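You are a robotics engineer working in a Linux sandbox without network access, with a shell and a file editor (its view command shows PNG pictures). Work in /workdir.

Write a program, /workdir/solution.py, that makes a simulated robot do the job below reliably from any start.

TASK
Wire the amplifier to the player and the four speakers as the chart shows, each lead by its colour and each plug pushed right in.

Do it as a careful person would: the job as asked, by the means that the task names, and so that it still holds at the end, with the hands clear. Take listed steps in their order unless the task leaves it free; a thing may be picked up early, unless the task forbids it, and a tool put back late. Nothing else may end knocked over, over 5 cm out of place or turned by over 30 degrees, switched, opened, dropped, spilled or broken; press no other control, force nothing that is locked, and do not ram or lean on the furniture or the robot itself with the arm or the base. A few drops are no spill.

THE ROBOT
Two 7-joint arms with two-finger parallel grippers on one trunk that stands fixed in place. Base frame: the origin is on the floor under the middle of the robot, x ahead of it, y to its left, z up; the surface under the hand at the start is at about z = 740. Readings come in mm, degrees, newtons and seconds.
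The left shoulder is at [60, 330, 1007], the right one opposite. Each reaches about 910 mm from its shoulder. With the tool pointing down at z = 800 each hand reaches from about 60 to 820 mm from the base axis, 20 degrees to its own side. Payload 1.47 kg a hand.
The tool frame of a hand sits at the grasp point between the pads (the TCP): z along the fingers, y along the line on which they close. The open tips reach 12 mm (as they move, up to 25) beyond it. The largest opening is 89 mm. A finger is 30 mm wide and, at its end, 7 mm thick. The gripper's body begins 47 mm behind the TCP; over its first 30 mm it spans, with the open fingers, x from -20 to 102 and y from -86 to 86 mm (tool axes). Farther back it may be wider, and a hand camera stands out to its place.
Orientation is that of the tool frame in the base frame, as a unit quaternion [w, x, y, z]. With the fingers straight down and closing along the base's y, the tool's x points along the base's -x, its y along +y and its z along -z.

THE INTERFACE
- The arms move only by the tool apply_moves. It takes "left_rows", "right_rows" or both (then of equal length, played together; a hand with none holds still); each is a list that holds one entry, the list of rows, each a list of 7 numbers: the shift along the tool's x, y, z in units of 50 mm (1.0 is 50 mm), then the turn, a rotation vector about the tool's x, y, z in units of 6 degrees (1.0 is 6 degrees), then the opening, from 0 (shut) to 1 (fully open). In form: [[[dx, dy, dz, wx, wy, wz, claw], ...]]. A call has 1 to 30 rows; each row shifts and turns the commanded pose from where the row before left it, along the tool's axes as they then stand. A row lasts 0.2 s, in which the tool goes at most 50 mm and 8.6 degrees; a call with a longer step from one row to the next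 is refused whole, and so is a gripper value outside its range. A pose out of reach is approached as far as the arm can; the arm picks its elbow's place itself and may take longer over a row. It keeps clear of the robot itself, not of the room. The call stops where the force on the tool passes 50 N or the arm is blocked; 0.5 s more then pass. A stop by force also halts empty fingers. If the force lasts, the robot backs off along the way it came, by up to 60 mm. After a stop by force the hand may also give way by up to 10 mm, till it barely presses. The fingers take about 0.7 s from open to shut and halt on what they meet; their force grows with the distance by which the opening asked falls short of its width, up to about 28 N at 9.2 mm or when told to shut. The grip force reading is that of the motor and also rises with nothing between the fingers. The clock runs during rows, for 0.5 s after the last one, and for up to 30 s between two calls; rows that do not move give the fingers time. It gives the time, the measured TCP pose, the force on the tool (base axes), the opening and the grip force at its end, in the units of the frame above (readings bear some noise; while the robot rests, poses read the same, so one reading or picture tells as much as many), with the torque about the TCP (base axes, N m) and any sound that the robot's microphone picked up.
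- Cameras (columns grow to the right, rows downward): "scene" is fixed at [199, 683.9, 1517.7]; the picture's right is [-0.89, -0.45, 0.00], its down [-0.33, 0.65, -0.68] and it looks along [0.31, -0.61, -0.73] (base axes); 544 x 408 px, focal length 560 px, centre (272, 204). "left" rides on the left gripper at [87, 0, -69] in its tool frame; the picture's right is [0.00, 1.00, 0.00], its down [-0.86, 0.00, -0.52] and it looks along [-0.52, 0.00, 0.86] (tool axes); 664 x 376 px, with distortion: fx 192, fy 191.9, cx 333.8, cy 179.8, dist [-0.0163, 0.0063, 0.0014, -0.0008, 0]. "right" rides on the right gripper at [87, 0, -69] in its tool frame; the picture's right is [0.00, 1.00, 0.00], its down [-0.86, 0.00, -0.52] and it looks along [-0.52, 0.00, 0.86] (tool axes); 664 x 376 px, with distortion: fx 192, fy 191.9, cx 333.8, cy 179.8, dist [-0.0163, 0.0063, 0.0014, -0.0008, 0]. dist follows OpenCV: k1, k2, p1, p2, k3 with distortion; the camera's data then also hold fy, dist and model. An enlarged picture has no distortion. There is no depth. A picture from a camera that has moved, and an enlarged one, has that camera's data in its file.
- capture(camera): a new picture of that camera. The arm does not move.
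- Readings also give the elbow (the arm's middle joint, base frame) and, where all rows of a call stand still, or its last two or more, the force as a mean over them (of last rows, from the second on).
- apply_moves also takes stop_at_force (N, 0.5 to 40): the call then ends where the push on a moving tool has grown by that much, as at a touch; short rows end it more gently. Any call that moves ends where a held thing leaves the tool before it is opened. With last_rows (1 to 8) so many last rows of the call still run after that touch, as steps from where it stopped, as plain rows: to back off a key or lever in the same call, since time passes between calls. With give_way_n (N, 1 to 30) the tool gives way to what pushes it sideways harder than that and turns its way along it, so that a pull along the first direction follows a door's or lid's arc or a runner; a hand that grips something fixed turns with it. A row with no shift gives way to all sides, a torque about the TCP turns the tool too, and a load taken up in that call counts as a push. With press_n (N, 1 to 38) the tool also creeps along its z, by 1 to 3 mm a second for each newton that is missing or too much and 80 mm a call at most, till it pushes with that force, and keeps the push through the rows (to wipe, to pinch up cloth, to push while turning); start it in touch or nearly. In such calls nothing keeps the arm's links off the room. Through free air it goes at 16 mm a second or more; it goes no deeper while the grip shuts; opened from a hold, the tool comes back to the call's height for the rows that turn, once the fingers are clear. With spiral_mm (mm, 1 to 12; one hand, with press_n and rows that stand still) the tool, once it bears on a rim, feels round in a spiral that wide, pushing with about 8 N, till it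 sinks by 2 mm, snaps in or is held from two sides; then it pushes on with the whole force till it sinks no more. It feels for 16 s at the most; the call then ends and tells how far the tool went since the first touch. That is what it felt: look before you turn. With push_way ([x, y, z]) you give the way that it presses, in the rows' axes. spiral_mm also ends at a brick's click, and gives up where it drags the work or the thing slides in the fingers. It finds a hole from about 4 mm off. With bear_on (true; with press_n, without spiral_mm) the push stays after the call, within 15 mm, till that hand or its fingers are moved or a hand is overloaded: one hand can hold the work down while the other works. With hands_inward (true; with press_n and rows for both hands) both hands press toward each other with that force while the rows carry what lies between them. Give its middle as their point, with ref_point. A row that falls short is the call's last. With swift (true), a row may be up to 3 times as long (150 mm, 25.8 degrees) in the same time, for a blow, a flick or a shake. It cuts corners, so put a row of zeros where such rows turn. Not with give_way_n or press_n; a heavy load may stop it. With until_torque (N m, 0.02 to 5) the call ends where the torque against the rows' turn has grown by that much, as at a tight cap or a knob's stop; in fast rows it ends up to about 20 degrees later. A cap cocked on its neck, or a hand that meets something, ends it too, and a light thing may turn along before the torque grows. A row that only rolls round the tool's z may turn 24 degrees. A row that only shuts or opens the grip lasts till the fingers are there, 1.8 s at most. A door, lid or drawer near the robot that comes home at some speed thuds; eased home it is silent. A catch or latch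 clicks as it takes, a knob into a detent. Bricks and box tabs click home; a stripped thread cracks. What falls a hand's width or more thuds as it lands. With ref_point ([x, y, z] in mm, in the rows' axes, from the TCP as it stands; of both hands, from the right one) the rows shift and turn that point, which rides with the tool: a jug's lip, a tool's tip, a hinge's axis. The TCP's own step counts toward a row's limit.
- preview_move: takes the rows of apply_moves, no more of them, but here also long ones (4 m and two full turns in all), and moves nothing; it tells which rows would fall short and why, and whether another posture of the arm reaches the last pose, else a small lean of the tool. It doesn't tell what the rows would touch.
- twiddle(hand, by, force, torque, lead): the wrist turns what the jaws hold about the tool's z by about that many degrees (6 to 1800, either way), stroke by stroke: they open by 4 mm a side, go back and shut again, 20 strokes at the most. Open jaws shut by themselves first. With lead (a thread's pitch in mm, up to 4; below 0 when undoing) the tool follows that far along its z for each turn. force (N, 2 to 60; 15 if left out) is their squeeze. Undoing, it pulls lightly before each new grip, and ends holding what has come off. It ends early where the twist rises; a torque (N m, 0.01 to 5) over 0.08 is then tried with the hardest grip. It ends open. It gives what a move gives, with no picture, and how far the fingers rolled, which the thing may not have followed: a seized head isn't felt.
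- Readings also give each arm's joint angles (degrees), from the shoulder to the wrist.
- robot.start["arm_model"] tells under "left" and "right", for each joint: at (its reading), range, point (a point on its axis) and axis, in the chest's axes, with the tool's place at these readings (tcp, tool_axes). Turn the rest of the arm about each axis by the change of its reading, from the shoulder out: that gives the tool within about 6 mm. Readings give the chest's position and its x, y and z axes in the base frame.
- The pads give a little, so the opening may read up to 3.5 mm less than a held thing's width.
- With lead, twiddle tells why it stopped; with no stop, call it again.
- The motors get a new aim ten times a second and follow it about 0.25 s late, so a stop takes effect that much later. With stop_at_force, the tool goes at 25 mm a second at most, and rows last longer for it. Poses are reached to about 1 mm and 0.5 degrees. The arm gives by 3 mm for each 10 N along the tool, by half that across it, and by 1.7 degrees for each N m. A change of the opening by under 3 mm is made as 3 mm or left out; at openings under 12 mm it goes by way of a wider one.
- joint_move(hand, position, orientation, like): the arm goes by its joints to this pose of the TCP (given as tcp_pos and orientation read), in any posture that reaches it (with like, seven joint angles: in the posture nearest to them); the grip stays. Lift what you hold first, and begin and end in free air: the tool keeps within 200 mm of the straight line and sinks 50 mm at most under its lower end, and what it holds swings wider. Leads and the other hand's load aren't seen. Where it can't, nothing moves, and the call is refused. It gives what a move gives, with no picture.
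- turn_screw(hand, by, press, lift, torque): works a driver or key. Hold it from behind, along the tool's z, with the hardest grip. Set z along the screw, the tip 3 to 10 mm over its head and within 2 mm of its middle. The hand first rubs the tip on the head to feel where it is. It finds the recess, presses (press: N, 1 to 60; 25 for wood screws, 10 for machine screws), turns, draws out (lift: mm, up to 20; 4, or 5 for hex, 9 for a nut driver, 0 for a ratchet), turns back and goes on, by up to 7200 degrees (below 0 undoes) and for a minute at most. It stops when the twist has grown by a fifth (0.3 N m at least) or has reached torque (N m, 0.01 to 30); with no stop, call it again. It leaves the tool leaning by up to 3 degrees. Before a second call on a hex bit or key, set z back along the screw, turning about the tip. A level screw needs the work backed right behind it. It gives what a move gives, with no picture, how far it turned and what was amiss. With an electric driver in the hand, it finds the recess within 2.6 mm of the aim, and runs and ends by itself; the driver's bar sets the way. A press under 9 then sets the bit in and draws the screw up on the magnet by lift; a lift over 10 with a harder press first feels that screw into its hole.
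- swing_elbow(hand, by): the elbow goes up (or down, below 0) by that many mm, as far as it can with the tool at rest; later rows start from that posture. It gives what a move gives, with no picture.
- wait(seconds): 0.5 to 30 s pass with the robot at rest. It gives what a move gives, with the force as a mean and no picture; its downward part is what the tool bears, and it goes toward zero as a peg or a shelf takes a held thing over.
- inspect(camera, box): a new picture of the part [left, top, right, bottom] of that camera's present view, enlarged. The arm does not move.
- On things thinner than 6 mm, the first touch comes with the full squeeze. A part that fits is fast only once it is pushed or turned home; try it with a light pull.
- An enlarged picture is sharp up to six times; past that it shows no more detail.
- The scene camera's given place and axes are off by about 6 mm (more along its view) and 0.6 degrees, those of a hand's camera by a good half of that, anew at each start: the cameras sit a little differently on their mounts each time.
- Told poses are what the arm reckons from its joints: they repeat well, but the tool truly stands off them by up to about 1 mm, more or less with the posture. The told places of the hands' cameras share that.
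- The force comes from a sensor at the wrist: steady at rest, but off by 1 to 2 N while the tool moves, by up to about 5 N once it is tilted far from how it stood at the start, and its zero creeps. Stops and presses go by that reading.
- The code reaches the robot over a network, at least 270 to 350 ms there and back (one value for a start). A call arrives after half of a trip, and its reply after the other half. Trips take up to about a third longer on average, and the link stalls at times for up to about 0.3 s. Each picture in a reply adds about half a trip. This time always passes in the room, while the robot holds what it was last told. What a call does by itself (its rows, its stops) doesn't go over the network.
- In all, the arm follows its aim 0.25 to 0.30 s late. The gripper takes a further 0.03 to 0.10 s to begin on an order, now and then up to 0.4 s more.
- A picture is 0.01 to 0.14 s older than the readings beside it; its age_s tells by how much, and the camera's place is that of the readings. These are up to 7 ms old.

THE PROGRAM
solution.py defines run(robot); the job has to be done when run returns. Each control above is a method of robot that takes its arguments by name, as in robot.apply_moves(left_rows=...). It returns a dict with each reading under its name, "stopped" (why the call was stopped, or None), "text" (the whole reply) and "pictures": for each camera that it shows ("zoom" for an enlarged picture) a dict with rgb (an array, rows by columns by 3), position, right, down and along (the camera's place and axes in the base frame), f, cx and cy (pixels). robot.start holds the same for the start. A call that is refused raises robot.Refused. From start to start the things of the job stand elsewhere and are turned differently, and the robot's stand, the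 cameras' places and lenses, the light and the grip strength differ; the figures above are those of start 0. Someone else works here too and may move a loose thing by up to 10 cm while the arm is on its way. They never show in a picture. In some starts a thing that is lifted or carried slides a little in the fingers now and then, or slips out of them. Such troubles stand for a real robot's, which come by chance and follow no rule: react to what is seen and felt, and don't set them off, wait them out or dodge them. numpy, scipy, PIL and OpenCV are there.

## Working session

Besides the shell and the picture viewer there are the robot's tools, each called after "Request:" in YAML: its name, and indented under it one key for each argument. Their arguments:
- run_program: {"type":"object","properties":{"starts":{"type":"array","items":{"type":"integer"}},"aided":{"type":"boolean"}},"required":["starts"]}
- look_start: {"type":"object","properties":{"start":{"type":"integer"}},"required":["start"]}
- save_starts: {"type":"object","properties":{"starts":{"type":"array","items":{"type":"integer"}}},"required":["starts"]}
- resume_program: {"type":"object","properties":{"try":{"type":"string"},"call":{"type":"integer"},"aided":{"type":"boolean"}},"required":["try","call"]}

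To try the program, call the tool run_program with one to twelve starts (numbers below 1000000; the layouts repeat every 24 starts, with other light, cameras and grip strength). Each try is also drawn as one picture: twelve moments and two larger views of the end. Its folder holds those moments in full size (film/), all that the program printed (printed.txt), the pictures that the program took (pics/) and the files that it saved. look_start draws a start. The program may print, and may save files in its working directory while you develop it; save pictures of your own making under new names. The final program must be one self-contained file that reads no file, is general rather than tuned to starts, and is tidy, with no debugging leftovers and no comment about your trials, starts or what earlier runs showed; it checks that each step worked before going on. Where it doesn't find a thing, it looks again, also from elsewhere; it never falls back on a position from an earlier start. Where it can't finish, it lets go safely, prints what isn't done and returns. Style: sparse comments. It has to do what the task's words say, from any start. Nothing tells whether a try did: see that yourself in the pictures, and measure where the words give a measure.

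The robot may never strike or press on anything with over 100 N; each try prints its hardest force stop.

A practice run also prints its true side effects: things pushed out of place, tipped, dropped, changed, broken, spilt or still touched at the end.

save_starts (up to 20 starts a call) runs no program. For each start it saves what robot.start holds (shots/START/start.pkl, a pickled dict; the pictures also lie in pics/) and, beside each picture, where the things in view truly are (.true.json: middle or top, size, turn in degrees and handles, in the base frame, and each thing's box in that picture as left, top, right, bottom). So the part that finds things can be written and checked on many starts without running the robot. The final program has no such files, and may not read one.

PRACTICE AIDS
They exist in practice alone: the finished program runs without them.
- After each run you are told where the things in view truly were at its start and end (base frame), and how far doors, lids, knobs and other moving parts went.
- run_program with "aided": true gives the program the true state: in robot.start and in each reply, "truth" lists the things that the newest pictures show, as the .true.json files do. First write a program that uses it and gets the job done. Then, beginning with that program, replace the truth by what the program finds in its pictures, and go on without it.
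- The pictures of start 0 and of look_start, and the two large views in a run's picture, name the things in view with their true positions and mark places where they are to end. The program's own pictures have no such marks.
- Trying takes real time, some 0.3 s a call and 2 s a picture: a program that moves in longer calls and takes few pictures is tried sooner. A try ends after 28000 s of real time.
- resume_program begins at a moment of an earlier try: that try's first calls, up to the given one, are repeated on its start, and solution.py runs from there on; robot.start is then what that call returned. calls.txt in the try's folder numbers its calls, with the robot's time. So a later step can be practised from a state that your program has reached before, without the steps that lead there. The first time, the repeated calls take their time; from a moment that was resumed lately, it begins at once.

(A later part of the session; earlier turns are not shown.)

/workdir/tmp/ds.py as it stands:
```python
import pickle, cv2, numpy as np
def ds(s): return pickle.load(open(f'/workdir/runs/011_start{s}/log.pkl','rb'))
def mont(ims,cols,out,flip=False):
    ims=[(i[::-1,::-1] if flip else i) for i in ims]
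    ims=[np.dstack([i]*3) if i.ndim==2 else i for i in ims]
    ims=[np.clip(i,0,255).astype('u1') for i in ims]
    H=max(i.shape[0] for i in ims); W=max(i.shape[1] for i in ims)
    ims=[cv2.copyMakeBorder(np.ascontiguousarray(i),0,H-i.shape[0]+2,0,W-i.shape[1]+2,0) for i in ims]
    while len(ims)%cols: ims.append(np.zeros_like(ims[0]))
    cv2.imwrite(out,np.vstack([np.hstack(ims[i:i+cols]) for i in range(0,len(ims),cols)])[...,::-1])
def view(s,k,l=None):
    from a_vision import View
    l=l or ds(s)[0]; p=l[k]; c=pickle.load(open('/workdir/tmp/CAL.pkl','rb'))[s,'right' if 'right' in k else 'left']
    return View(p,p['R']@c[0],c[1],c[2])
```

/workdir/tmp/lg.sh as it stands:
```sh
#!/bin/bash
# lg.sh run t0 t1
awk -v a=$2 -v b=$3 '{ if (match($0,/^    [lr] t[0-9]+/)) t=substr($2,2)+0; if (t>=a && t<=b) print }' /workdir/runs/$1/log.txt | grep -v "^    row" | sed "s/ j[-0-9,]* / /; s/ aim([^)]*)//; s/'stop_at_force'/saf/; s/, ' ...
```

View /workdir/runs/026_start100/film.png

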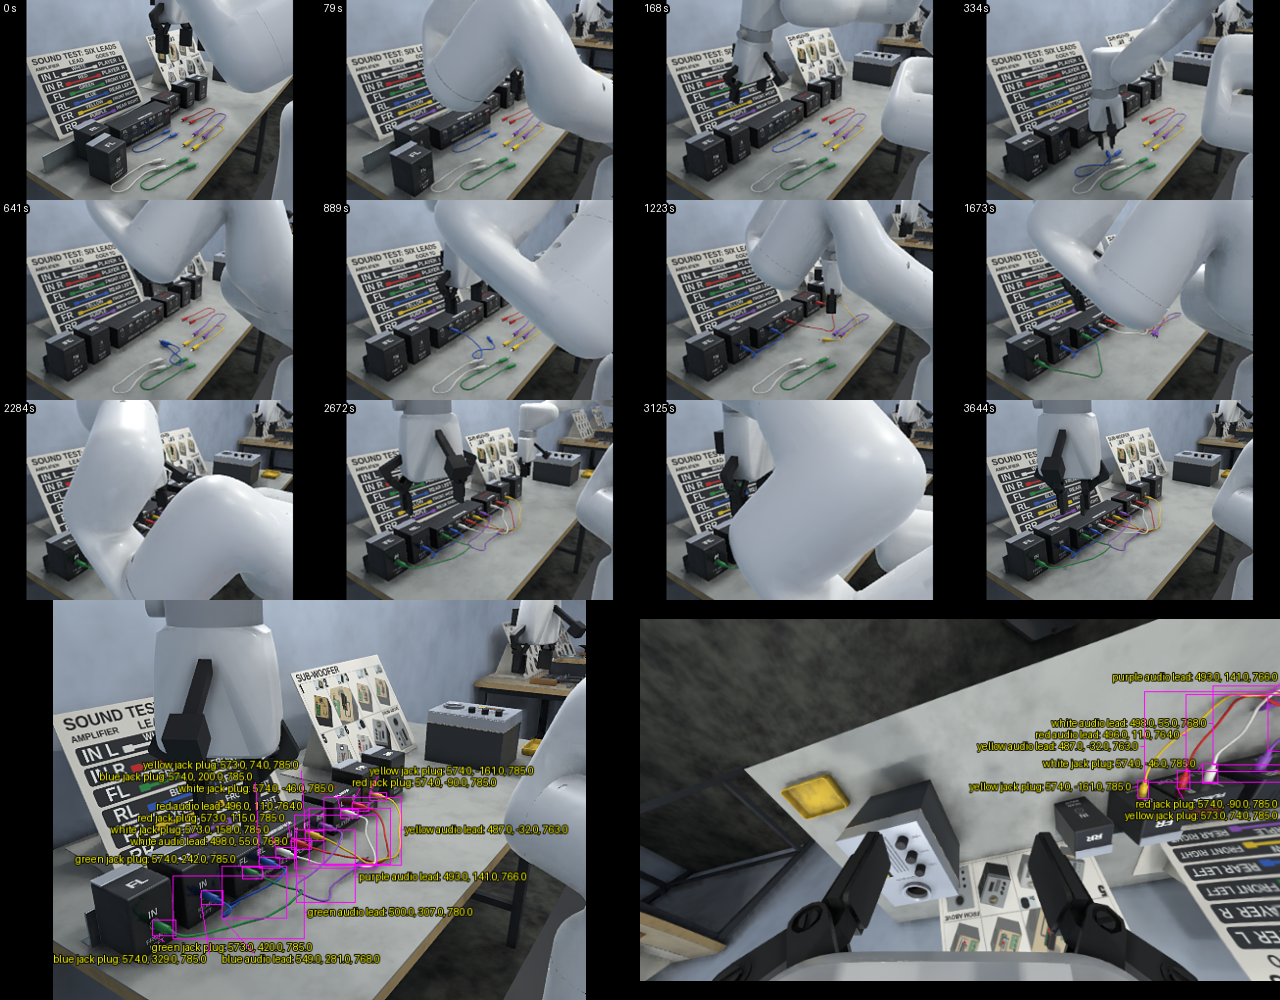

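```bash
cd /workdir && python tmp/sm.py '026_start100' -f | cut -c1-230 | sed -n 1,32p; cat tmp/vw.py; tmp/lg.sh 026_start100 1570 2000 200 | grep -v '^    row' | head -120
```

```text
== 026_start100
   cal0.35 cal0.51 slid:FL push:AMP push:FL push:FR push:RR
  [164] blue S v11 ((524.6,81.6,747.2),-101.9,-3.1,0.86) g0.83 l (257.9,9,12,0,18) (direct) z0.00 h22.7/11.5 LAY1.13
  [213] blue S v17 ((474.9,131.8,748.3),-20.1,-15.3,0.72) g2.15 l (-20.1,0,-22,0,18) () z0.00 h28.4/8.0 LAY0.84 !!the left hand was held up(v17) R(F,None) R(F,None)
  [270] blue S TUG0.92/115.0 pull(-0.03,(490.6,339.2,742.0))
  [312] blue S v32 ((488.2,234.7,747.4),-41.8,-7.2,0.81) g2.27 l (317.4,0,-16,0,23) () z0.00 h20.2/11.2 LAY0.98
  [363] blue SSSSSSS v44 ((390.1,249.5,768.3),123.1,4.2,0.25) !!the blue plug does not show as a loose one(v44) R(F,None) R(F,None)
  [429] blue SSSSSSS !!the blue plug is not where it was(v60) R(F,None) R(F,None)
  [499] blue SSSSSSS TUG1.33/40.0 pull(-0.79,(327.6,116.8,742.0)) !!a finger landed on something(v75) R(F,None) R(F,None)
  [581] blue SSSSSSS v92 ((393.6,247.5,767.7),113.2,11.0,0.24) !!the blue plug does not show as a loose one(v92) R(F,None) R(F,None)
  [640] blue SSSSSSS !!the blue plug is not where it was(v108) R(F,None) R(F,None)
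  [715] blue SSSSSSS TUG2.34/25.0 pull(-0.90,(473.1,39.9,742.0))
  [783] blue S v130 ((470.4,54.2,746.8),14.2,-7.7,0.71) g2.88 l (14.1,0,-30,0,18) () z0.00 h20.2/3.5 LAY1.01
  [827] blue S v136 ((464.1,49.5,747.5),-30.9,-6.7,0.85) g0.08 l (-31.4,0,12,0,18) (direct) z0.00 h20.2/12.0 s-1.20 d8.7 d15.5 R(T,0.00)
  [883] blue S v144 ((482.3,120.4,746.4),-34.8,-3.9,0.83) g0.00 l (324.6,0,12,0,23) (direct) z0.00 h21.2/11.2 s-1.00 d9.0 d14.8 R(T,0.20)
  [949] red S v152 ((520.5,-41.6,745.5),80.9,-1.69,0.77) g0.39 r (-278.7,0,12,0,23) (direct) z0.00 h20.8/12.0 s-3.0 d9.9 d14.8 R(T,-0.40) [1019] REFUSED it found no way there; nothing moved
  [1033] red S v161 ((493.5,-5.4,744.6),46.3,-1.60,0.81) g0.00 l (46.3,0,12,0,23) (direct) z0.00 h20.6/11.2 s-1.40 d8.4 d14.2 R(T,-0.20)
  [1091] yellow S v169 ((422.7,114.1,745.7),83.3,-0.77,0.76) g0.27 r (-276.4,0,12,0,23) (direct) z0.00 h20.7/12.0 s-2.00 d9.9 d15.2 R(T,-0.40)
  [1163] yellow S v177 ((384.8,64.7,744.1),92.0,-0.02,0.76) g1.67 l (92.0,0,-16,0,23) () z0.00 h20.1/11.2 LAY0.43
  [1213] yellow S v183 ((434.8,91.0,745.0),30.1,-0.19,0.79) g0.00 l (29.6,0,12,0,23) (direct) z0.00 h21.6/11.5 s-1.20 d10.6 d16.0 R(T,-0.20)
  [1264] white S v191 ((446.4,247.6,746.1),-117.8,-1.94,0.68) g0.30 l (240.6,0,12,0,23) (direct) z0.01 h20.8/12.0 s1.60 d7.7 d10.6 d15.9 R(T,0.00)
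  [1325] white S v199 ((417.4,268.4,746.6),-122.4,-2.92,0.65) g1.89 l (237.3,0,12,0,23) (crowded) z0.69 h23.7/11.2 LAY1.48
  [1382] white S v205 ((450.0,203.1,745.4),-56.0,-0.44,0.73) g0.40 r (-56.3,0,12,0,23) (direct) z0.00 h21.4/12.0 s-0.40 d10.1 d15.3 R(T,0.00)
  [1459] green S v213 ((384.7,199.6,746.8),-106.9,-1.79,0.73) g0.00 l (252.7,0,12,0,23) (direct) z0.00 h21.1/12.0 s2.00 d9.8 d15.0 R(T,1.00)
  [1524] green S v221 ((374.5,249.4,746.0),-113.4,-1.02,0.71) g0.15 l (246.4,0,12,0,23) (direct) z0.00 h20.5/11.2 s-0.60 d7.1 d14.0 R(T,0.20)
  [1580] purple SSSSSS v234 ((438.4,3.2,743.5),-84.1,-1.66,0.29) !!the purple plug does not show as a loose one(v234) R(F,None) R(F,None)
  [1664] purple SSSSSSS v250 ((425.6,38.6,762.6),115.6,-15.3,0.32) g1.77 r (-244.4,0,-22,0,23) () z0.00 !!the fingers closed to 0.0 mm(v250) R(F,None) R(F,None)
  [1761] purple SSSSSSS TUG1.46/160.0 pull(-0.90,(396.1,254.4,742.0)) push:FR
  [1873] purple S v272 ((554.6,336.5,745.1),34.7,-1.70,0.53) g1.65 l (34.9,0,39,0,23) (covered) z0.00 h20.3/2.80 LAY4.5
  [1925] purple S v279 ((511.0,364.6,745.8),40.5,-1.89,0.84) g0.08 l (41.1,0,12,0,23) (direct) z0.00 h20.0/11.5 s-0.40 d10.8 d16.0 R(T,0.20)
  [1990] purple SSSSS !!the purple plug is not where it was(v290) R(F,None)
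  [2042] purple SSSSSSS !!the purple plug is not where it was(v304) R(F,None)
import sys, pickle, cv2, numpy as np
sys.path[:0]=['/workdir/tmp','/workdir/src']
from ds import mont
import glob
def rundir(r): return r if '/' in r else glob.glob('/workdir/runs/%s'%r)[0]
def views(run,most=600):
    out={}
    with open(rundir(run)+'/views.pkl','rb') as f:
        while len(out)<most:
            try: v=pickle.load(f)
            except Exception: break
            out[v[0]]=v
    return out
def getview(V,n):
    from a_vision import View
    _,p,sh,roll,cast,pos,frame,w,side=V[n]; p=dict(p); p['rgb']=cv2.imdecode(p['rgb'],1); v=View(p,sh,roll,cast); v.tcp,v.frame,v.width=pos,frame,w; return v
if __name__=='__main__':
    ims=[]
    for a in sys.argv[1:]:
        if 'start' in a: V=views(a); tag=a; continue
        im=cv2.imdecode(V[int(a)][1]['rgb'],1)[::-1,::-1].copy(); cv2.putText(im,tag[4:]+' '+a,(3,16),0,.55,(255,255,0),2); ims.append(im)
    if len(ims)>6: ims=[cv2.resize(i,None,fx=.7,fy=.7,interpolation=cv2.INTER_AREA) for i in ims]
    mont(ims,2 if len(ims)<=6 else 3,'/workdir/tmp/m0.png')
    l t1573 n15 yaw360/-0/0 at(561.9,239.0,877.8) F(-0.50,1.40,-0.10) T(-0.21,-0.06,0.03) w24.0 {saf: 2.5} 
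    l t1575 n1 yaw360/-0/0 at(561.9,239.1,877.5) F(-0.30,1.60,-0.20) T(-0.23,-0.03,0.03) w88.8  
    view 223
[1574] gap green 0.20 0.51 1.00 ring (0.47,-0.29,0.00) 0.47
[1574] RESULT green (AMPLIFIER,105.0) True 0.20
    l t1578 n6 yaw337/22/0 at(496.7,69.7,1059.9) F(-0.50,1.70,-0.40) T(-0.22,-0.05,-0.02) w88.8  
    view 224
    view 225
    l t1581 n5 yaw337/-10/0 at(466.9,84.7,960.0) F(-0.50,1.80,-0.10) T(-0.28,-0.06,0.06) w88.8  
    view 226
[1580] search purple (((442.7,-10.7),-90.0,0.94),((423.7,40.3),110.0,0.87))
    l t1583 n2 yaw337/0/0 at(420.2,85.2,959.2) F(-0.60,1.80,-0.30) T(-0.27,-0.07,0.03) w88.8  
    l t1589 n0 yaw0/0/-0 at(359.7,84.9,970.1) F(-0.20,1.60,-0.30) T(-0.24,-0.02,0.03) w88.8 JM 
    l t1590 n2 yaw0/-10/0 at(396.6,84.7,959.0) F(-0.20,1.00,0.30) T(-0.16,-0.02,0.06) w88.8  
    view 227
[1590] search purple (((440.7,-10.7),-90.0,0.93),((421.7,41.3),110.0,0.88))
    l t1593 n6 yaw0/-10/0 at(467.3,315.6,959.4) F(-0.40,1.40,0.40) T(-0.24,-0.06,0.05) w88.8  
    view 228
[1593] search purple ()
    l t1597 n5 yaw18/0/0 at(371.7,479.9,1037.3) F(0.00,1.40,0.30) T(-0.21,0.01,0.03) w88.8  
    r t1600 n8 yaw0/-10/0 at(467.2,-146.3,960.9) F(-0.40,1.50,-0.20) T(-0.23,-0.05,0.05) w88.8  
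    view 229
[1600] search purple (((441.7,-10.7),-90.0,0.94),((421.7,44.3),110.0,0.90))
    r t1604 n8 yaw-18/0/0 at(370.7,-479.6,1037.0) F(-0.50,1.60,0.00) T(-0.24,-0.07,0.02) w88.8  
    l t1606 n4 yaw0/-10/0 at(396.5,336.5,960.1) F(-0.70,1.60,0.30) T(-0.23,-0.10,0.07) w88.8  
    view 230
[1606] search purple (((428.7,46.3),-20.0,0.78))
    l t1610 n4 yaw18/0/0 at(370.2,479.0,1037.3) F(-0.40,1.50,0.40) T(-0.22,-0.05,0.03) w88.8  
    r t1614 n8 yaw0/-10/0 at(396.0,-164.8,960.3) F(-0.50,1.50,0.00) T(-0.23,-0.07,0.06) w88.8  
    view 231
[1613] search purple (((441.7,-11.7),-90.0,0.92),((421.7,44.3),110.0,0.89))
    r t1618 n8 yaw-18/0/0 at(371.2,-479.8,1037.2) F(-0.30,1.60,0.10) T(-0.24,-0.04,0.02) w88.8  
    l t1622 n9 yaw0/15/0 at(543.5,136.2,969.2) F(-0.40,1.40,0.20) T(-0.19,-0.04,-0.01) w88.8  
    view 232
[1621] locate AMPLIFIER (584.8,135.6,0.36) 0.89
[1621] grip 0.21 right (-90.0,0,12,0,23) (direct) z0.00
    l t1625 n9 yaw18/0/0 at(369.9,479.8,1037.0) F(-0.30,1.10,0.30) T(-0.16,-0.04,0.05) w88.8  
    r t1629 n11 yaw-90/0/0 at(356.9,-31.4,877.8) F(-0.50,1.70,0.10) T(-0.26,-0.07,0.02) w30.0  
    view 233
    r t1631 n2 yaw-90/0/0 at(357.1,-32.3,949.6) F(-0.80,1.50,-0.50) T(-0.23,-0.10,0.02) w30.0  
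    r t1632 n0 yaw-90/-0/-0 at(360.3,-78.3,970.1) F(-0.60,1.90,-0.10) T(-0.27,-0.09,0.02) w30.0 JM 
    r t1634 n3 yaw-90/0/0 at(442.2,-77.3,878.2) F(-0.60,1.60,0.00) T(-0.24,-0.10,0.01) w30.0  
    view 234
[1633] measure purple (441.7,-10.7,746.0) (441.7,-8.8,745.1) ((438.4,3.2,743.5),-84.1,-1.66,0.29)
!! Setback: the purple plug does not show as a loose one
    r t1638 n10 yaw-90/0/0 at(369.5,-479.1,1036.9) F(-0.80,1.80,-0.10) T(-0.27,-0.12,0.01) w30.0  
    l t1641 n10 yaw0/22/0 at(496.6,68.8,1059.3) F(-0.30,1.50,0.50) T(-0.20,0.03,-0.04) w88.8  
    view 235
    view 236
    l t1645 n5 yaw0/0/0 at(557.3,30.8,878.9) F(-0.20,1.30,0.10) T(-0.19,-0.01,0.03) w24.0  
    view 237
[1645] gap purple -2.60 0.59 0.00 ring (-1.84,-0.21,0.00) 0.42
[1645] RESULT purple (AMPLIFIER,-105.0) False None
    l t1650 n12 yaw18/0/0 at(370.3,479.3,1035.3) F(-0.30,1.40,0.30) T(-0.22,-0.02,0.02) w24.0  
    r t1654 n13 yaw0/0/0 at(557.9,-283.8,878.6) F(-0.50,1.70,0.00) T(-0.24,-0.08,0.01) w24.0  
    view 238
[1654] gap purple 14.0 0.64 0.00 ring (-1.45,-0.98,0.00) 0.41
[1654] RESULT purple (RR,0.00) False None
    r t1658 n8 yaw-18/0/0 at(369.3,-480.0,1036.8) F(-0.60,1.80,0.00) T(-0.26,-0.10,0.01) w24.0  
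    l t1661 n10 yaw0/22/0 at(496.0,68.9,1059.0) F(-0.70,1.70,0.10) T(-0.22,-0.07,-0.05) w88.8  
    view 239
    view 240
    l t1665 n5 yaw0/-10/0 at(466.0,17.6,960.8) F(-0.40,1.10,0.40) T(-0.15,-0.04,0.05) w88.8  
    view 241
[1664] search purple (((420.7,41.8),110.0,0.89),((434.7,32.8),100.0,0.81))
    l t1668 n2 yaw0/-10/0 at(467.0,85.6,959.8) F(-0.40,2.00,0.20) T(-0.28,-0.04,0.07) w88.8  
    view 242
[1667] search purple (((421.7,40.6),110.0,0.88),((434.7,32.6),100.0,0.81))
    l t1670 n2 yaw0/-10/0 at(396.9,86.2,960.0) F(0.00,1.90,0.20) T(-0.28,0.00,0.07) w88.8  
    view 243
[1670] search purple (((421.7,40.6),110.0,0.88),((434.7,32.6),100.0,0.80))
    l t1673 n6 yaw0/-10/0 at(467.1,316.0,959.6) F(-0.20,1.70,0.20) T(-0.26,-0.02,0.07) w88.8  
    view 244
[1673] search purple ()
    l t1677 n5 yaw18/0/0 at(371.0,479.1,1036.7) F(-0.40,1.40,0.20) T(-0.21,-0.04,0.03) w88.8  
    r t1680 n8 yaw0/-10/0 at(466.7,-145.3,960.8) F(-0.30,1.60,0.20) T(-0.25,-0.04,0.05) w88.8  
    view 245
[1679] search purple (((421.7,43.6),110.0,0.89),((437.7,38.6),100.0,0.81))
    r t1684 n8 yaw-18/0/0 at(370.7,-479.4,1036.3) F(-0.70,1.80,0.10) T(-0.25,-0.11,0.02) w88.8  
    l t1686 n4 yaw0/-10/0 at(396.8,336.4,959.7) F(0.10,1.20,0.10) T(-0.17,0.03,0.05) w88.8  
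    view 246
[1686] search purple (((429.7,45.6),-20.0,0.76))
    l t1689 n4 yaw18/0/0 at(369.3,480.5,1037.3) F(-0.40,1.10,0.30) T(-0.16,-0.02,0.03) w88.8  
    r t1692 n8 yaw0/-10/0 at(396.4,-164.9,960.4) F(-0.50,1.50,0.00) T(-0.23,-0.08,0.05) w88.8  
    view 247
[1692] search purple (((420.7,44.6),110.0,0.89),((436.7,39.6),100.0,0.79))
    r t1696 n5 yaw0/15/0 at(540.4,-281.4,970.2) F(-0.50,1.60,0.40) T(-0.22,-0.06,-0.05) w88.8  
    view 248
[1696] locate RR (585.8,-282.8,-0.13) 0.94
[1696] grip 0.08 right (-260.0,0,12,0,23) (direct) z0.00
    r t1698 n3 yaw0/0/0 at(419.6,-281.8,970.0) F(-0.60,1.20,0.20) T(-0.18,-0.10,0.02) w88.8  
    r t1704 n0 yaw-260/0/0 at(360.0,-30.1,969.8) F(-0.20,1.80,-0.10) T(-0.26,-0.04,0.02) w88.8 JM 
    r t1706 n3 yaw-260/0/0 at(351.7,42.7,878.3) F(-0.60,1.50,0.10) T(-0.24,-0.11,0.02) w29.5  
    view 249
    r t1708 n3 yaw-260/0/0 at(425.9,104.3,877.6) F(-0.50,1.40,0.40) T(-0.20,-0.08,0.02) w29.5  
    view 250
[1708] measure purple (437.7,38.6,746.0) (425.4,40.9,766.5) ((425.6,38.6,762.6),115.6,-15.3,0.32)
[1708] grip 1.77 right (-244.4,0,-22,0,23) () z0.00
    r t1711 n3 yaw-244/0/0 at(410.9,68.2,878.1) F(-0.60,1.80,0.00) T(-0.26,-0.10,0.02) w22.8  
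    r t1715 n16 yaw-244/-15/0 at(411.9,67.4,798.4) F(-0.90,1.80,0.10) T(-0.25,-0.14,0.03) w22.8 {saf: 5} 
    r t1718 n8 yaw-244/-15/0 at(414.9,62.3,776.8) F(-0.90,1.70,0.20) T(-0.23,-0.12,0.03) w22.8 {saf: 4} 
    r t1719 n1 yaw-244/-15/0 at(414.8,62.4,777.0) F(-0.70,1.70,0.40) T(-0.24,-0.10,0.02) w0.0  
!! Setback: the fingers closed to 0.0 mm
    r t1720 n1 yaw-244/-15/0 at(414.8,62.5,777.0) F(-0.60,1.60,0.20) T(-0.23,-0.09,0.02) w10.8  
    r t1725 n21 yaw-244/-15/0 at(413.9,62.9,878.7) F(-0.60,1.80,0.00) T(-0.26,-0.10,0.01) w10.8 {saf: 2.5} 
    r t1727 n1 yaw-244/-15/0 at(413.9,63.2,878.5) F(-0.80,1.80,0.30) T(-0.25,-0.12,0.02) w88.8  
    r t1731 n13 yaw-244/0/0 at(370.5,-478.4,1036.6) F(-0.50,1.80,0.00) T(-0.26,-0.09,0.03) w88.8  
    l t1734 n10 yaw0/22/0 at(496.7,69.7,1060.3) F(1.00,1.70,0.50) T(-0.21,0.16,-0.04) w88.8  
    view 251
    view 252
    l t1737 n5 yaw0/0/0 at(557.1,29.8,877.6) F(-0.30,1.10,0.70) T(-0.17,-0.04,0.02) w24.0  
    view 253
[1737] gap purple -2.60 0.59 0.00 ring (-1.42,-0.15,0.00) 0.43
[1737] RESULT purple (AMPLIFIER,-105.0) False None
    l t1741 n12 yaw18/0/0 at(371.2,480.5,1037.1) F(-0.20,1.20,0.50) T(-0.16,-0.01,0.02) w24.0  
    r t1743 n1 yaw-244/0/0 at(370.8,-479.5,1036.8) F(-0.50,1.70,0.10) T(-0.24,-0.08,0.02) w88.8  
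    r t1747 n0 yaw0/-0/-0 at(360.1,-283.3,969.9) F(-0.40,1.40,0.10) T(-0.20,-0.07,0.02) w88.8 JM 
    r t1749 n5 yaw-0/0/0 at(557.7,-283.0,878.2) F(-0.50,1.60,0.00) T(-0.23,-0.08,0.03) w24.0  
    view 254
[1748] gap purple -2.60 0.57 0.00 ring (-1.15,-1.36,0.00) 0.42
```

```bash
cd /workdir && python tmp/vw.py 026_start100 226 233 234 249 250 262 && cp tmp/m0.png tmp/m1.png && python tmp/vw.py 026_start100 272 279 289 290 343 383
```

```text
(no output)
```

View /workdir/tmp/m1.png

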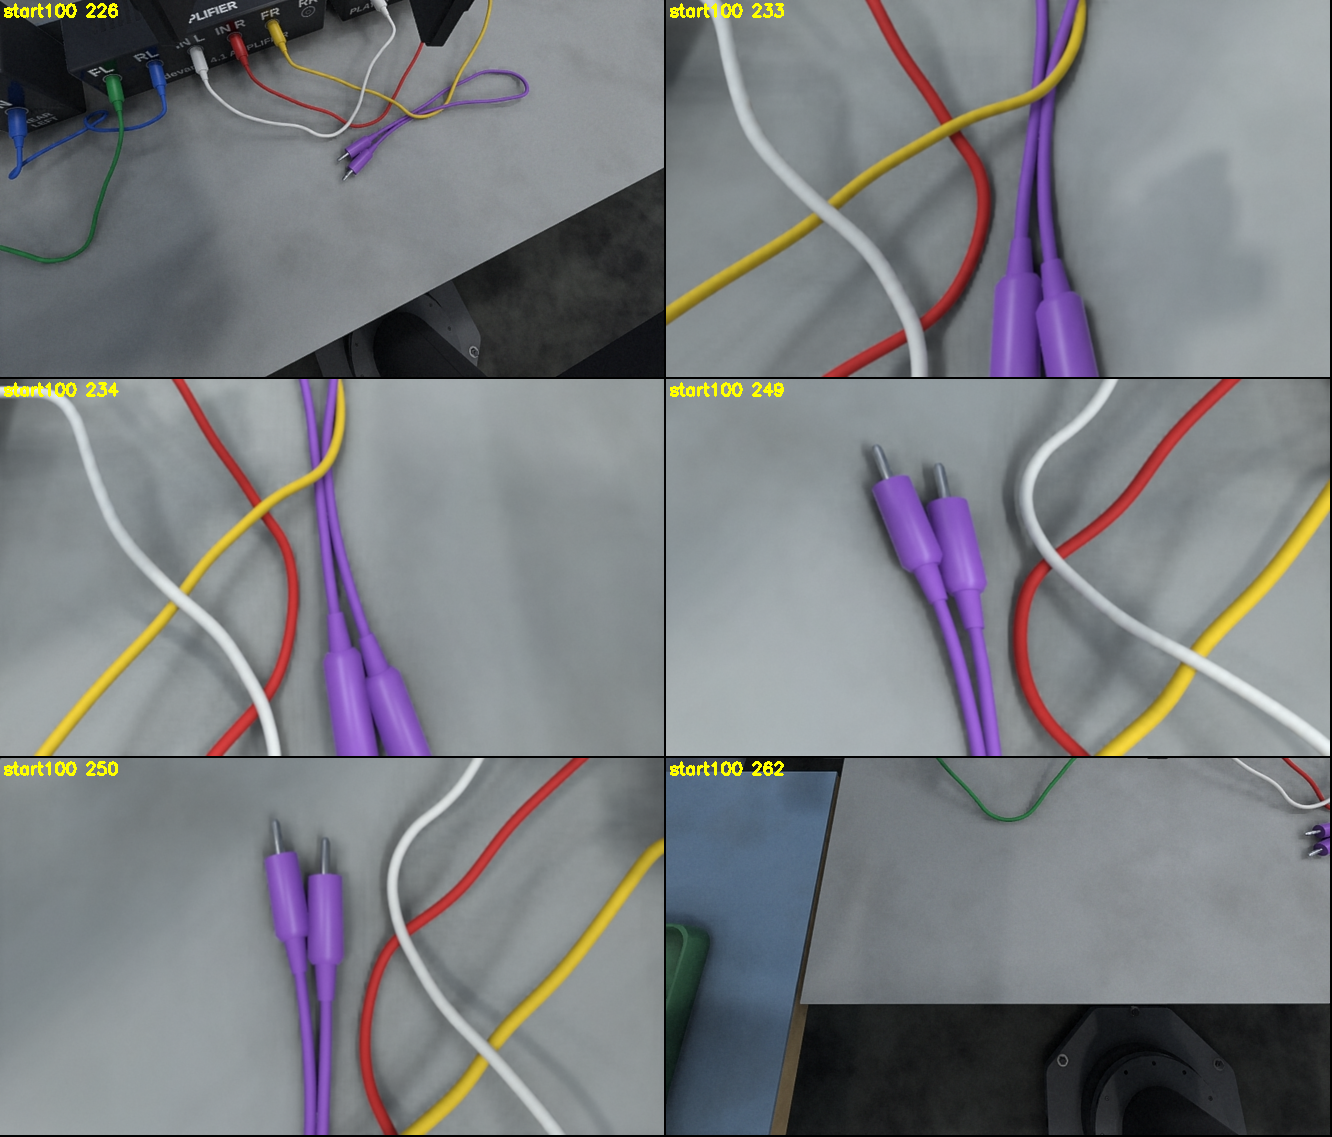

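View /workdir/tmp/m0.png

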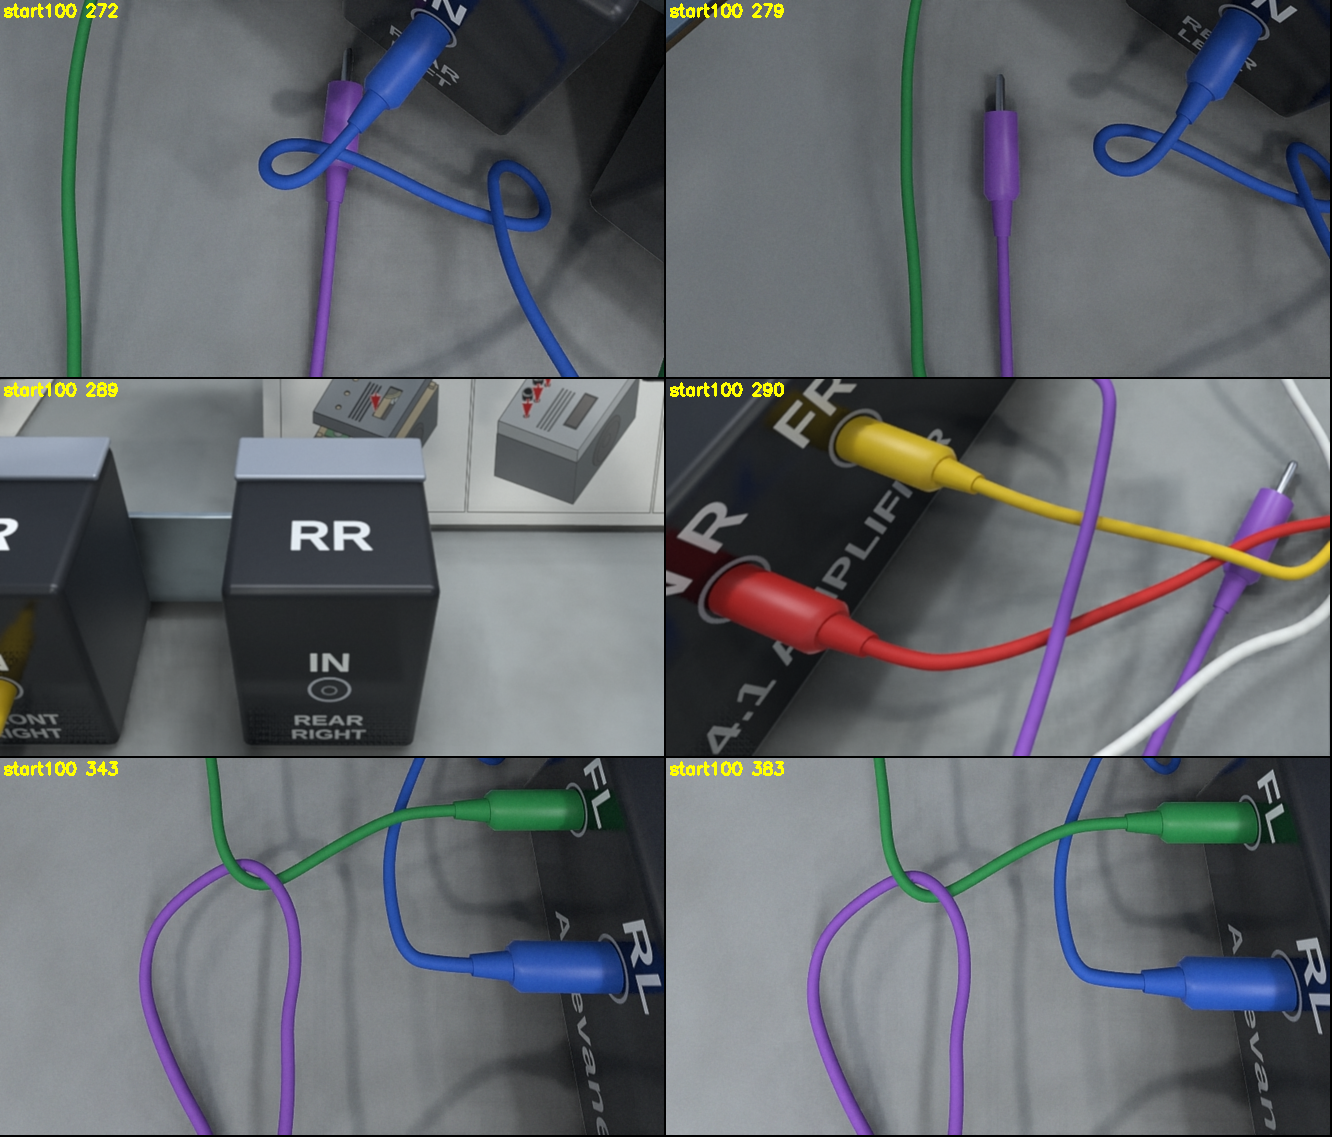

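```bash
cd /workdir && python tmp/sm.py '026_start10[345]' | cut -c1-230; python tmp/sm.py '026_start9*' | cut -c1-200;  python tmp/vw.py 026_start100 11 17 32 43 44 92
```

```text
== 026_start103
   cal0.68 cal0.21 cal0.46 slid:FL push:AMP push:FL push:RR
  [156] blue S push:RL
  [259] blue S v26 ((472.1,192.8,748.7),-7.8,-17.9,0.82) g1.73 l (-7.8,0,12,0,23) (direct,crowded) z0.83 !!the fingers closed to 9.6 mm(v26) R(F,None) R(F,None)
  [491] red S v60 ((504.4,21.9,745.9),90.4,-4.6,0.80) g5.0 l (91.7,0,29,0,18) () z3.44 TUG2.38/190.0 pull(-0.17,(293.0,-182.0,742.0))
  [744] yellow S v90 ((489.6,112.2,746.9),108.6,-7.4,0.56) g4.6 l (107.7,0,-30,5.5,18) (covered) z2.50 TUG1.16/75.0 pull(-0.41,(336.7,118.8,742.0)) !!the fingers closed to 0.0 mm(v92) R(F,None) R(F,None)
  [824] yellow S v102 ((492.3,108.3,746.1),113.3,-0.23,0.44) g7.5 l (111.7,0,-30,5.5,18) (crowded,covered) z5.35 TUG0.90/110.0 pull(-0.56,(306.5,120.0,742.0)) push:PLA
  [970] yellow S v117 ((428.7,141.1,747.8),17.4,-9.1,0.82) g1.45 l (17.7,0,8,0,18) (direct) z1.30 h20.5/11.2 s-2.60 d0.93 SPIRAL5.1 d5.6 d5.6 R(F,None) !!the yellow plug did not stay in(v119) R(F,7.6) R(T,-0.40) R(F,None)
  [1131] yellow S v137 ((498.9,82.2,785.5),8.8,7.1,0.38) !!the yellow plug does not show as a loose one(v137) R(F,None)
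  [1160] yellow S v146 ((443.1,64.3,755.4),62.1,-32.4,0.68) g1.61 r (-297.9,0,16,0,23) (direct,crowded) z0.36 !!the fingers closed to 3.3 mm(v146) R(F,None)
  [1220] yellow S TUG0.30/25.0 pull(-0.78,(299.9,128.0,742.0))
  [1268] yellow S v160 ((316.4,80.0,748.5),-47.6,-7.8,0.60) g3.9 r (-47.6,0,39,-5.5,18) () z1.43 !!the fingers closed to 0.0 mm(v160) R(F,None)
  [1364] yellow S !!the yellow plug is not where it was(v174) R(F,None)
  [1385] yellow S !!the yellow plug is not where it was(v182) R(F,None)
  [1409] yellow S TUG1.03/115.0 pull(-0.66,(393.0,-100.7,742.0))
  [1939] purple S v251 ((304.9,16.0,745.3),102.2,-3.3,0.86) g0.00 l (102.9,0,12,0,23) (direct) z0.00 h21.2/11.2 s-1.20 d8.5 d14.3 R(T,0.20)...........
  [2120] yellow S v278 ((345.1,-127.2,745.5),-33.0,0.02,0.77) g0.00 r (-33.1,0,12,0,23) (direct) z0.00 h20.7/11.9 s-0.60 d8.3 d10.9 d17.5 R(T,0.00)............ END [2226] 12
   attempts 32 lay 8
== 026_start104
   cal0.62 cal0.61 slid:FL push:AMP push:FL push:FR push:RR
  [413] yellow S v43 ((379.0,85.6,747.1),102.4,-4.5,0.81) g0.26 r (-256.5,0,12,0,23) (direct) z0.00 h20.6/11.2 s-2.00 d0.32 SPIRAL7.3 d8.8 d13.9 R(T,0.20)
  [551] white S v59 ((449.6,250.5,744.4),-51.0,-0.56,0.69) g3.5 l (308.3,0,8,0,23) (direct,crowded) z2.24 h22.5/11.9 LAY0.50 push:RL
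  [626] white S v66 ((454.7,245.2,747.3),-49.7,4.6,0.54) g2.09 l (307.2,0,8,0,23) (direct,crowded) z0.84 h21.6/11.6 LAY0.53 !!the left hand was held up(v66) slid:RL push:RL R(F,None) R(F,None)
  [756] white S TUG0.88/110.0 pull(-0.73,(325.4,110.8,742.0))
  [1125] purple S v122 ((378.7,-74.6,750.5),49.7,2.37,0.75) g0.16 r (-310.3,0,16,0,23) (direct) z0.00 h21.4/11.6 s-0.40 d3.4 SPIRAL8.5 d9.4 d18.2 R(T,0.40)
  [1216] purple S v130 ((372.9,-75.8,746.5),126.8,-2.55,0.83) g0.08 l (127.3,0,12,0,23) (direct) z0.00 h20.8/11.2 s-3.0 d8.2 d14.1 R(T,0.20)............ END [1330] 12
   attempts 16 lay 3
== 026_start105
   cal0.69 cal0.45 push:AMP push:FL push:RL push:PLA push:FR
  [260] blue S v21 ((456.6,202.0,746.7),3.6,-4.5,0.79) g0.00 l (3.8,0,12,0,23) (direct) z0.00 h20.9/11.2 s-2.40 d0.48 SPIRAL6.8 d10.1 d16.0 R(T,0.20)
  [322] blue S v29 ((510.8,243.1,746.6),-28.4,-0.25,0.81) g2.30 l (331.8,0,29,0,23) (crowded) z0.82 h21.5/6.4 LAY0.96 !!the left hand was held up(v29) <CAUGHT(485.6,257.1,769.6)(0.20,-0.10,-0.40)> R(F,None)
  [378] blue S TUG1.79/85.0 pull(-0.58,(410.0,406.7,742.0)) <CAUGHT(409.1,406.2,851.3)(0.90,-1.30,-0.20)>
  [946] yellow S v105 ((431.2,45.7,744.7),-46.6,-0.95,0.83) g2.82 r (-48.3,0,8,0,23) (direct,crowded) z1.85 h23.0/10.9 LAY0.70 !!the right hand was held up(v105) R(F,None)
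  [1013] yellow S TUG0.44/55.0 pull(-0.90,(381.0,-75.9,742.0))
  [1656] purple S v185 ((291.3,50.3,745.5),100.5,-2.86,0.82) g0.00 l (99.8,0,12,0,23) (direct) z0.00 h21.2/11.2 s-0.00 d9.0 d10.4 d19.8 R(T,0.20)............ END [1761] 12
   attempts 26 lay 12
== 026_start96
   cal0.58 cal0.25 push:AMP push:FL push:RL push:PLA push:FR push:RR
  [699] white S v77 ((303.9,103.6,746.2),-103.2,9.7,0.82) g0.00 r (-102.8,0,12,0,23) (direct) z0.00 h21.0/11.2 s-1.00 d0.30 SPIRAL13.2 R(T,1.20)
  [1074] purple S v116 ((239.7,-0.54,745.3),108.3,-2.53,0.77) g0.00 l (108.1,0,12,0,23) (direct) z0.00 h20.1/11.2 s-1.60 d9.2 d14.7 R(T,0.20)............ END [1175] 12
   attempts 15 lay 3
== 026_start97
   cal0.51 cal0.51 push:AMP push:FL push:RL push:PLA push:FR push:RR
  [1091] green S v121 ((341.1,128.3,744.9),-83.8,0.11,0.73) g0.00 l (275.8,0,12,0,23) (direct) z0.00 h20.5/11.9 s-0.60 d1.57 SPIRAL14.5 R(T,0.00) [1163] REFUSED it found no way there; nothing moved
  [1185] green S v129 ((328.8,230.9,744.4),-92.6,1.61,0.71) g1.53 l (267.8,0,-8,0,23) () z0.00 h20.9/11.3 LAY0.44 <out of reach>
  [1389] purple S v151 ((245.2,5.1,744.7),107.3,-2.99,0.79) g0.00 l (107.0,0,12,0,23) (direct) z0.00 h21.1/11.3 s-2.00 d9.7 d15.4 R(T,0.00)............ END [1496] 12
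   attempts 21 lay 9
== 026_start98
   cal0.70 cal0.57 push:AMP push:FL push:RL push:PLA push:FR push:RR
  [333] red S v33 ((475.3,16.9,745.5),36.0,-6.3,0.82) g0.00 r (36.3,0,12,0,23) (direct) z0.00 h20.3/11.2 s-2.40 d2.75 SPIRAL7.1 d7.6 d16.4 R(T,0.00)
  [890] green S v101 ((317.1,216.8,745.5),-89.7,-0.23,0.74) g0.00 l (269.7,0,12,0,23) (direct) z0.00 h20.6/12.0 s-1.60 d5.1 d9.0 d13.5 R(F,3.8) R(T,0.00)
  [1178] purple S v129 ((296.6,13.0,745.6),107.0,-0.75,0.80) g0.00 l (107.1,0,12,0,23) (direct) z0.00 h21.0/11.2 s-0.80 d8.1 d14.0 R(T,0.20)............ END [1283] 12
   attempts 16 lay 4
== 026_start99
   cal0.19 cal0.58 cal0.47 push:AMP push:RL
  [662] white S v75 ((349.1,86.1,744.5),-102.1,0.35,0.93) g0.26 r (-102.7,0,12,0,23) (direct) z0.00 h20.6/11.3 s-0.00 d1.37 SPIRAL9.3 d14.2 R(T,0.20)
  [1071] purple S v121 ((244.8,-76.9,744.9),93.8,-0.02,0.81) g0.00 l (93.8,0,12,0,23) (direct) z0.00 h21.0/11.3 s-1.20 d9.0 d14.6 R(T,0.20)............ END [1173] 12
   attempts 16 lay 4
```

View /workdir/tmp/m0.png

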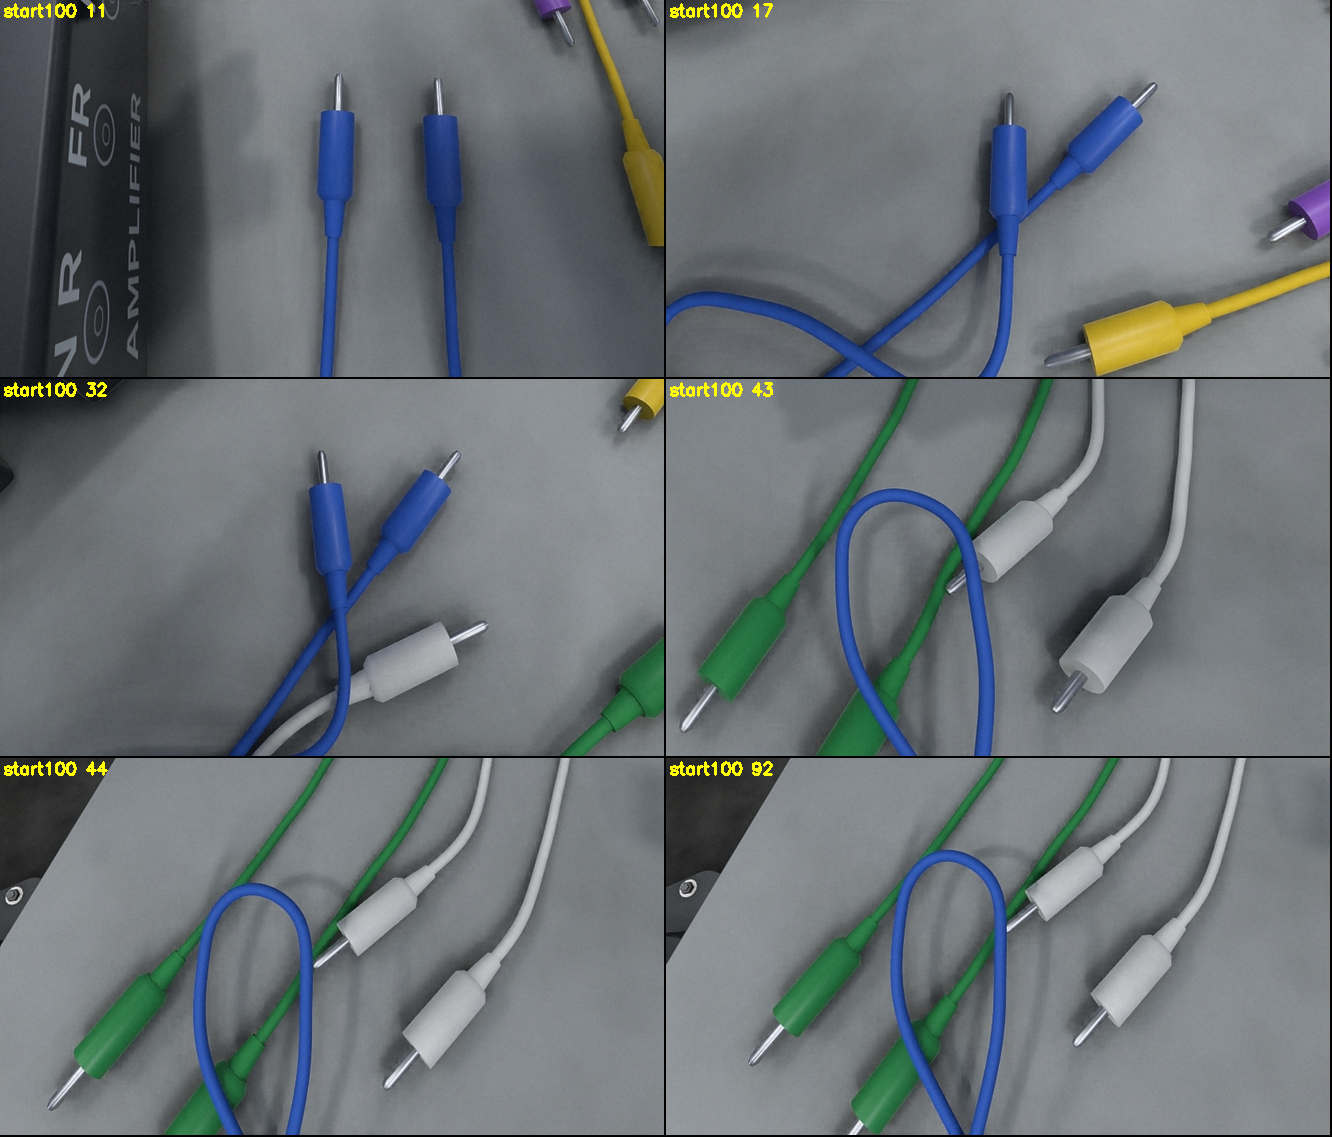

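```bash
cd /workdir && tmp/lg.sh 026_start100 340 500 200 | grep -E 'search|view|measure|lay down|grip|Setback' | head -50;  python tmp/vw.py 026_start100 35 36 37 38 39 40
```

```text
    view 33
    view 34
    view 35
[363] search blue (((477.7,157.5),0.00,1.13),((397.7,248.5),110.0,0.79))
    view 36
[365] search blue (((479.7,159.5),-10.0,1.07),((395.7,259.5),110.0,0.84))
    view 37
[375] search blue (((478.7,160.5),-10.0,1.07),((399.7,262.5),110.0,0.88))
    view 38
[379] search blue (((477.7,154.5),0.00,1.07),((396.7,240.5),110.0,0.77))
    view 39
[386] search blue ()
    view 40
[391] search blue (((480.7,154.5),0.00,1.07),((412.7,177.5),-90.0,0.83))
    view 41
[397] search blue ()
    view 42
[404] grip 0.00 left (110.0,0,12,0,23) (direct) z0.00
    view 43
    view 44
[411] measure blue (399.7,262.5,746.0) (393.6,248.6,769.1) ((390.1,249.5,768.3),123.1,4.2,0.25)
!! Setback: the blue plug does not show as a loose one
    view 45
    view 46
    view 47
    view 48
    view 49
    view 50
    view 51
[429] search blue (((475.7,157.5),0.00,1.13),((408.7,181.5),-90.0,0.76))
    view 52
[432] search blue (((476.7,160.5),-10.0,1.09),((412.7,179.5),-80.0,0.81))
    view 53
[435] search blue (((477.7,160.5),-10.0,1.06),((414.7,179.5),-80.0,0.85))
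    view 54
[439] search blue (((477.7,154.5),0.00,1.07),((396.7,240.5),110.0,0.77))
    view 55
[445] search blue ()
    view 56
[451] search blue (((480.7,154.5),0.00,1.08),((412.7,177.5),-90.0,0.82))
    view 57
[457] search blue ()
    view 58
[464] grip 0.23 left (280.0,0,12,0,23) (direct) z0.00
    view 59
    view 60
!! Setback: the blue plug is not where it was
    view 61
    view 62
    view 63
```

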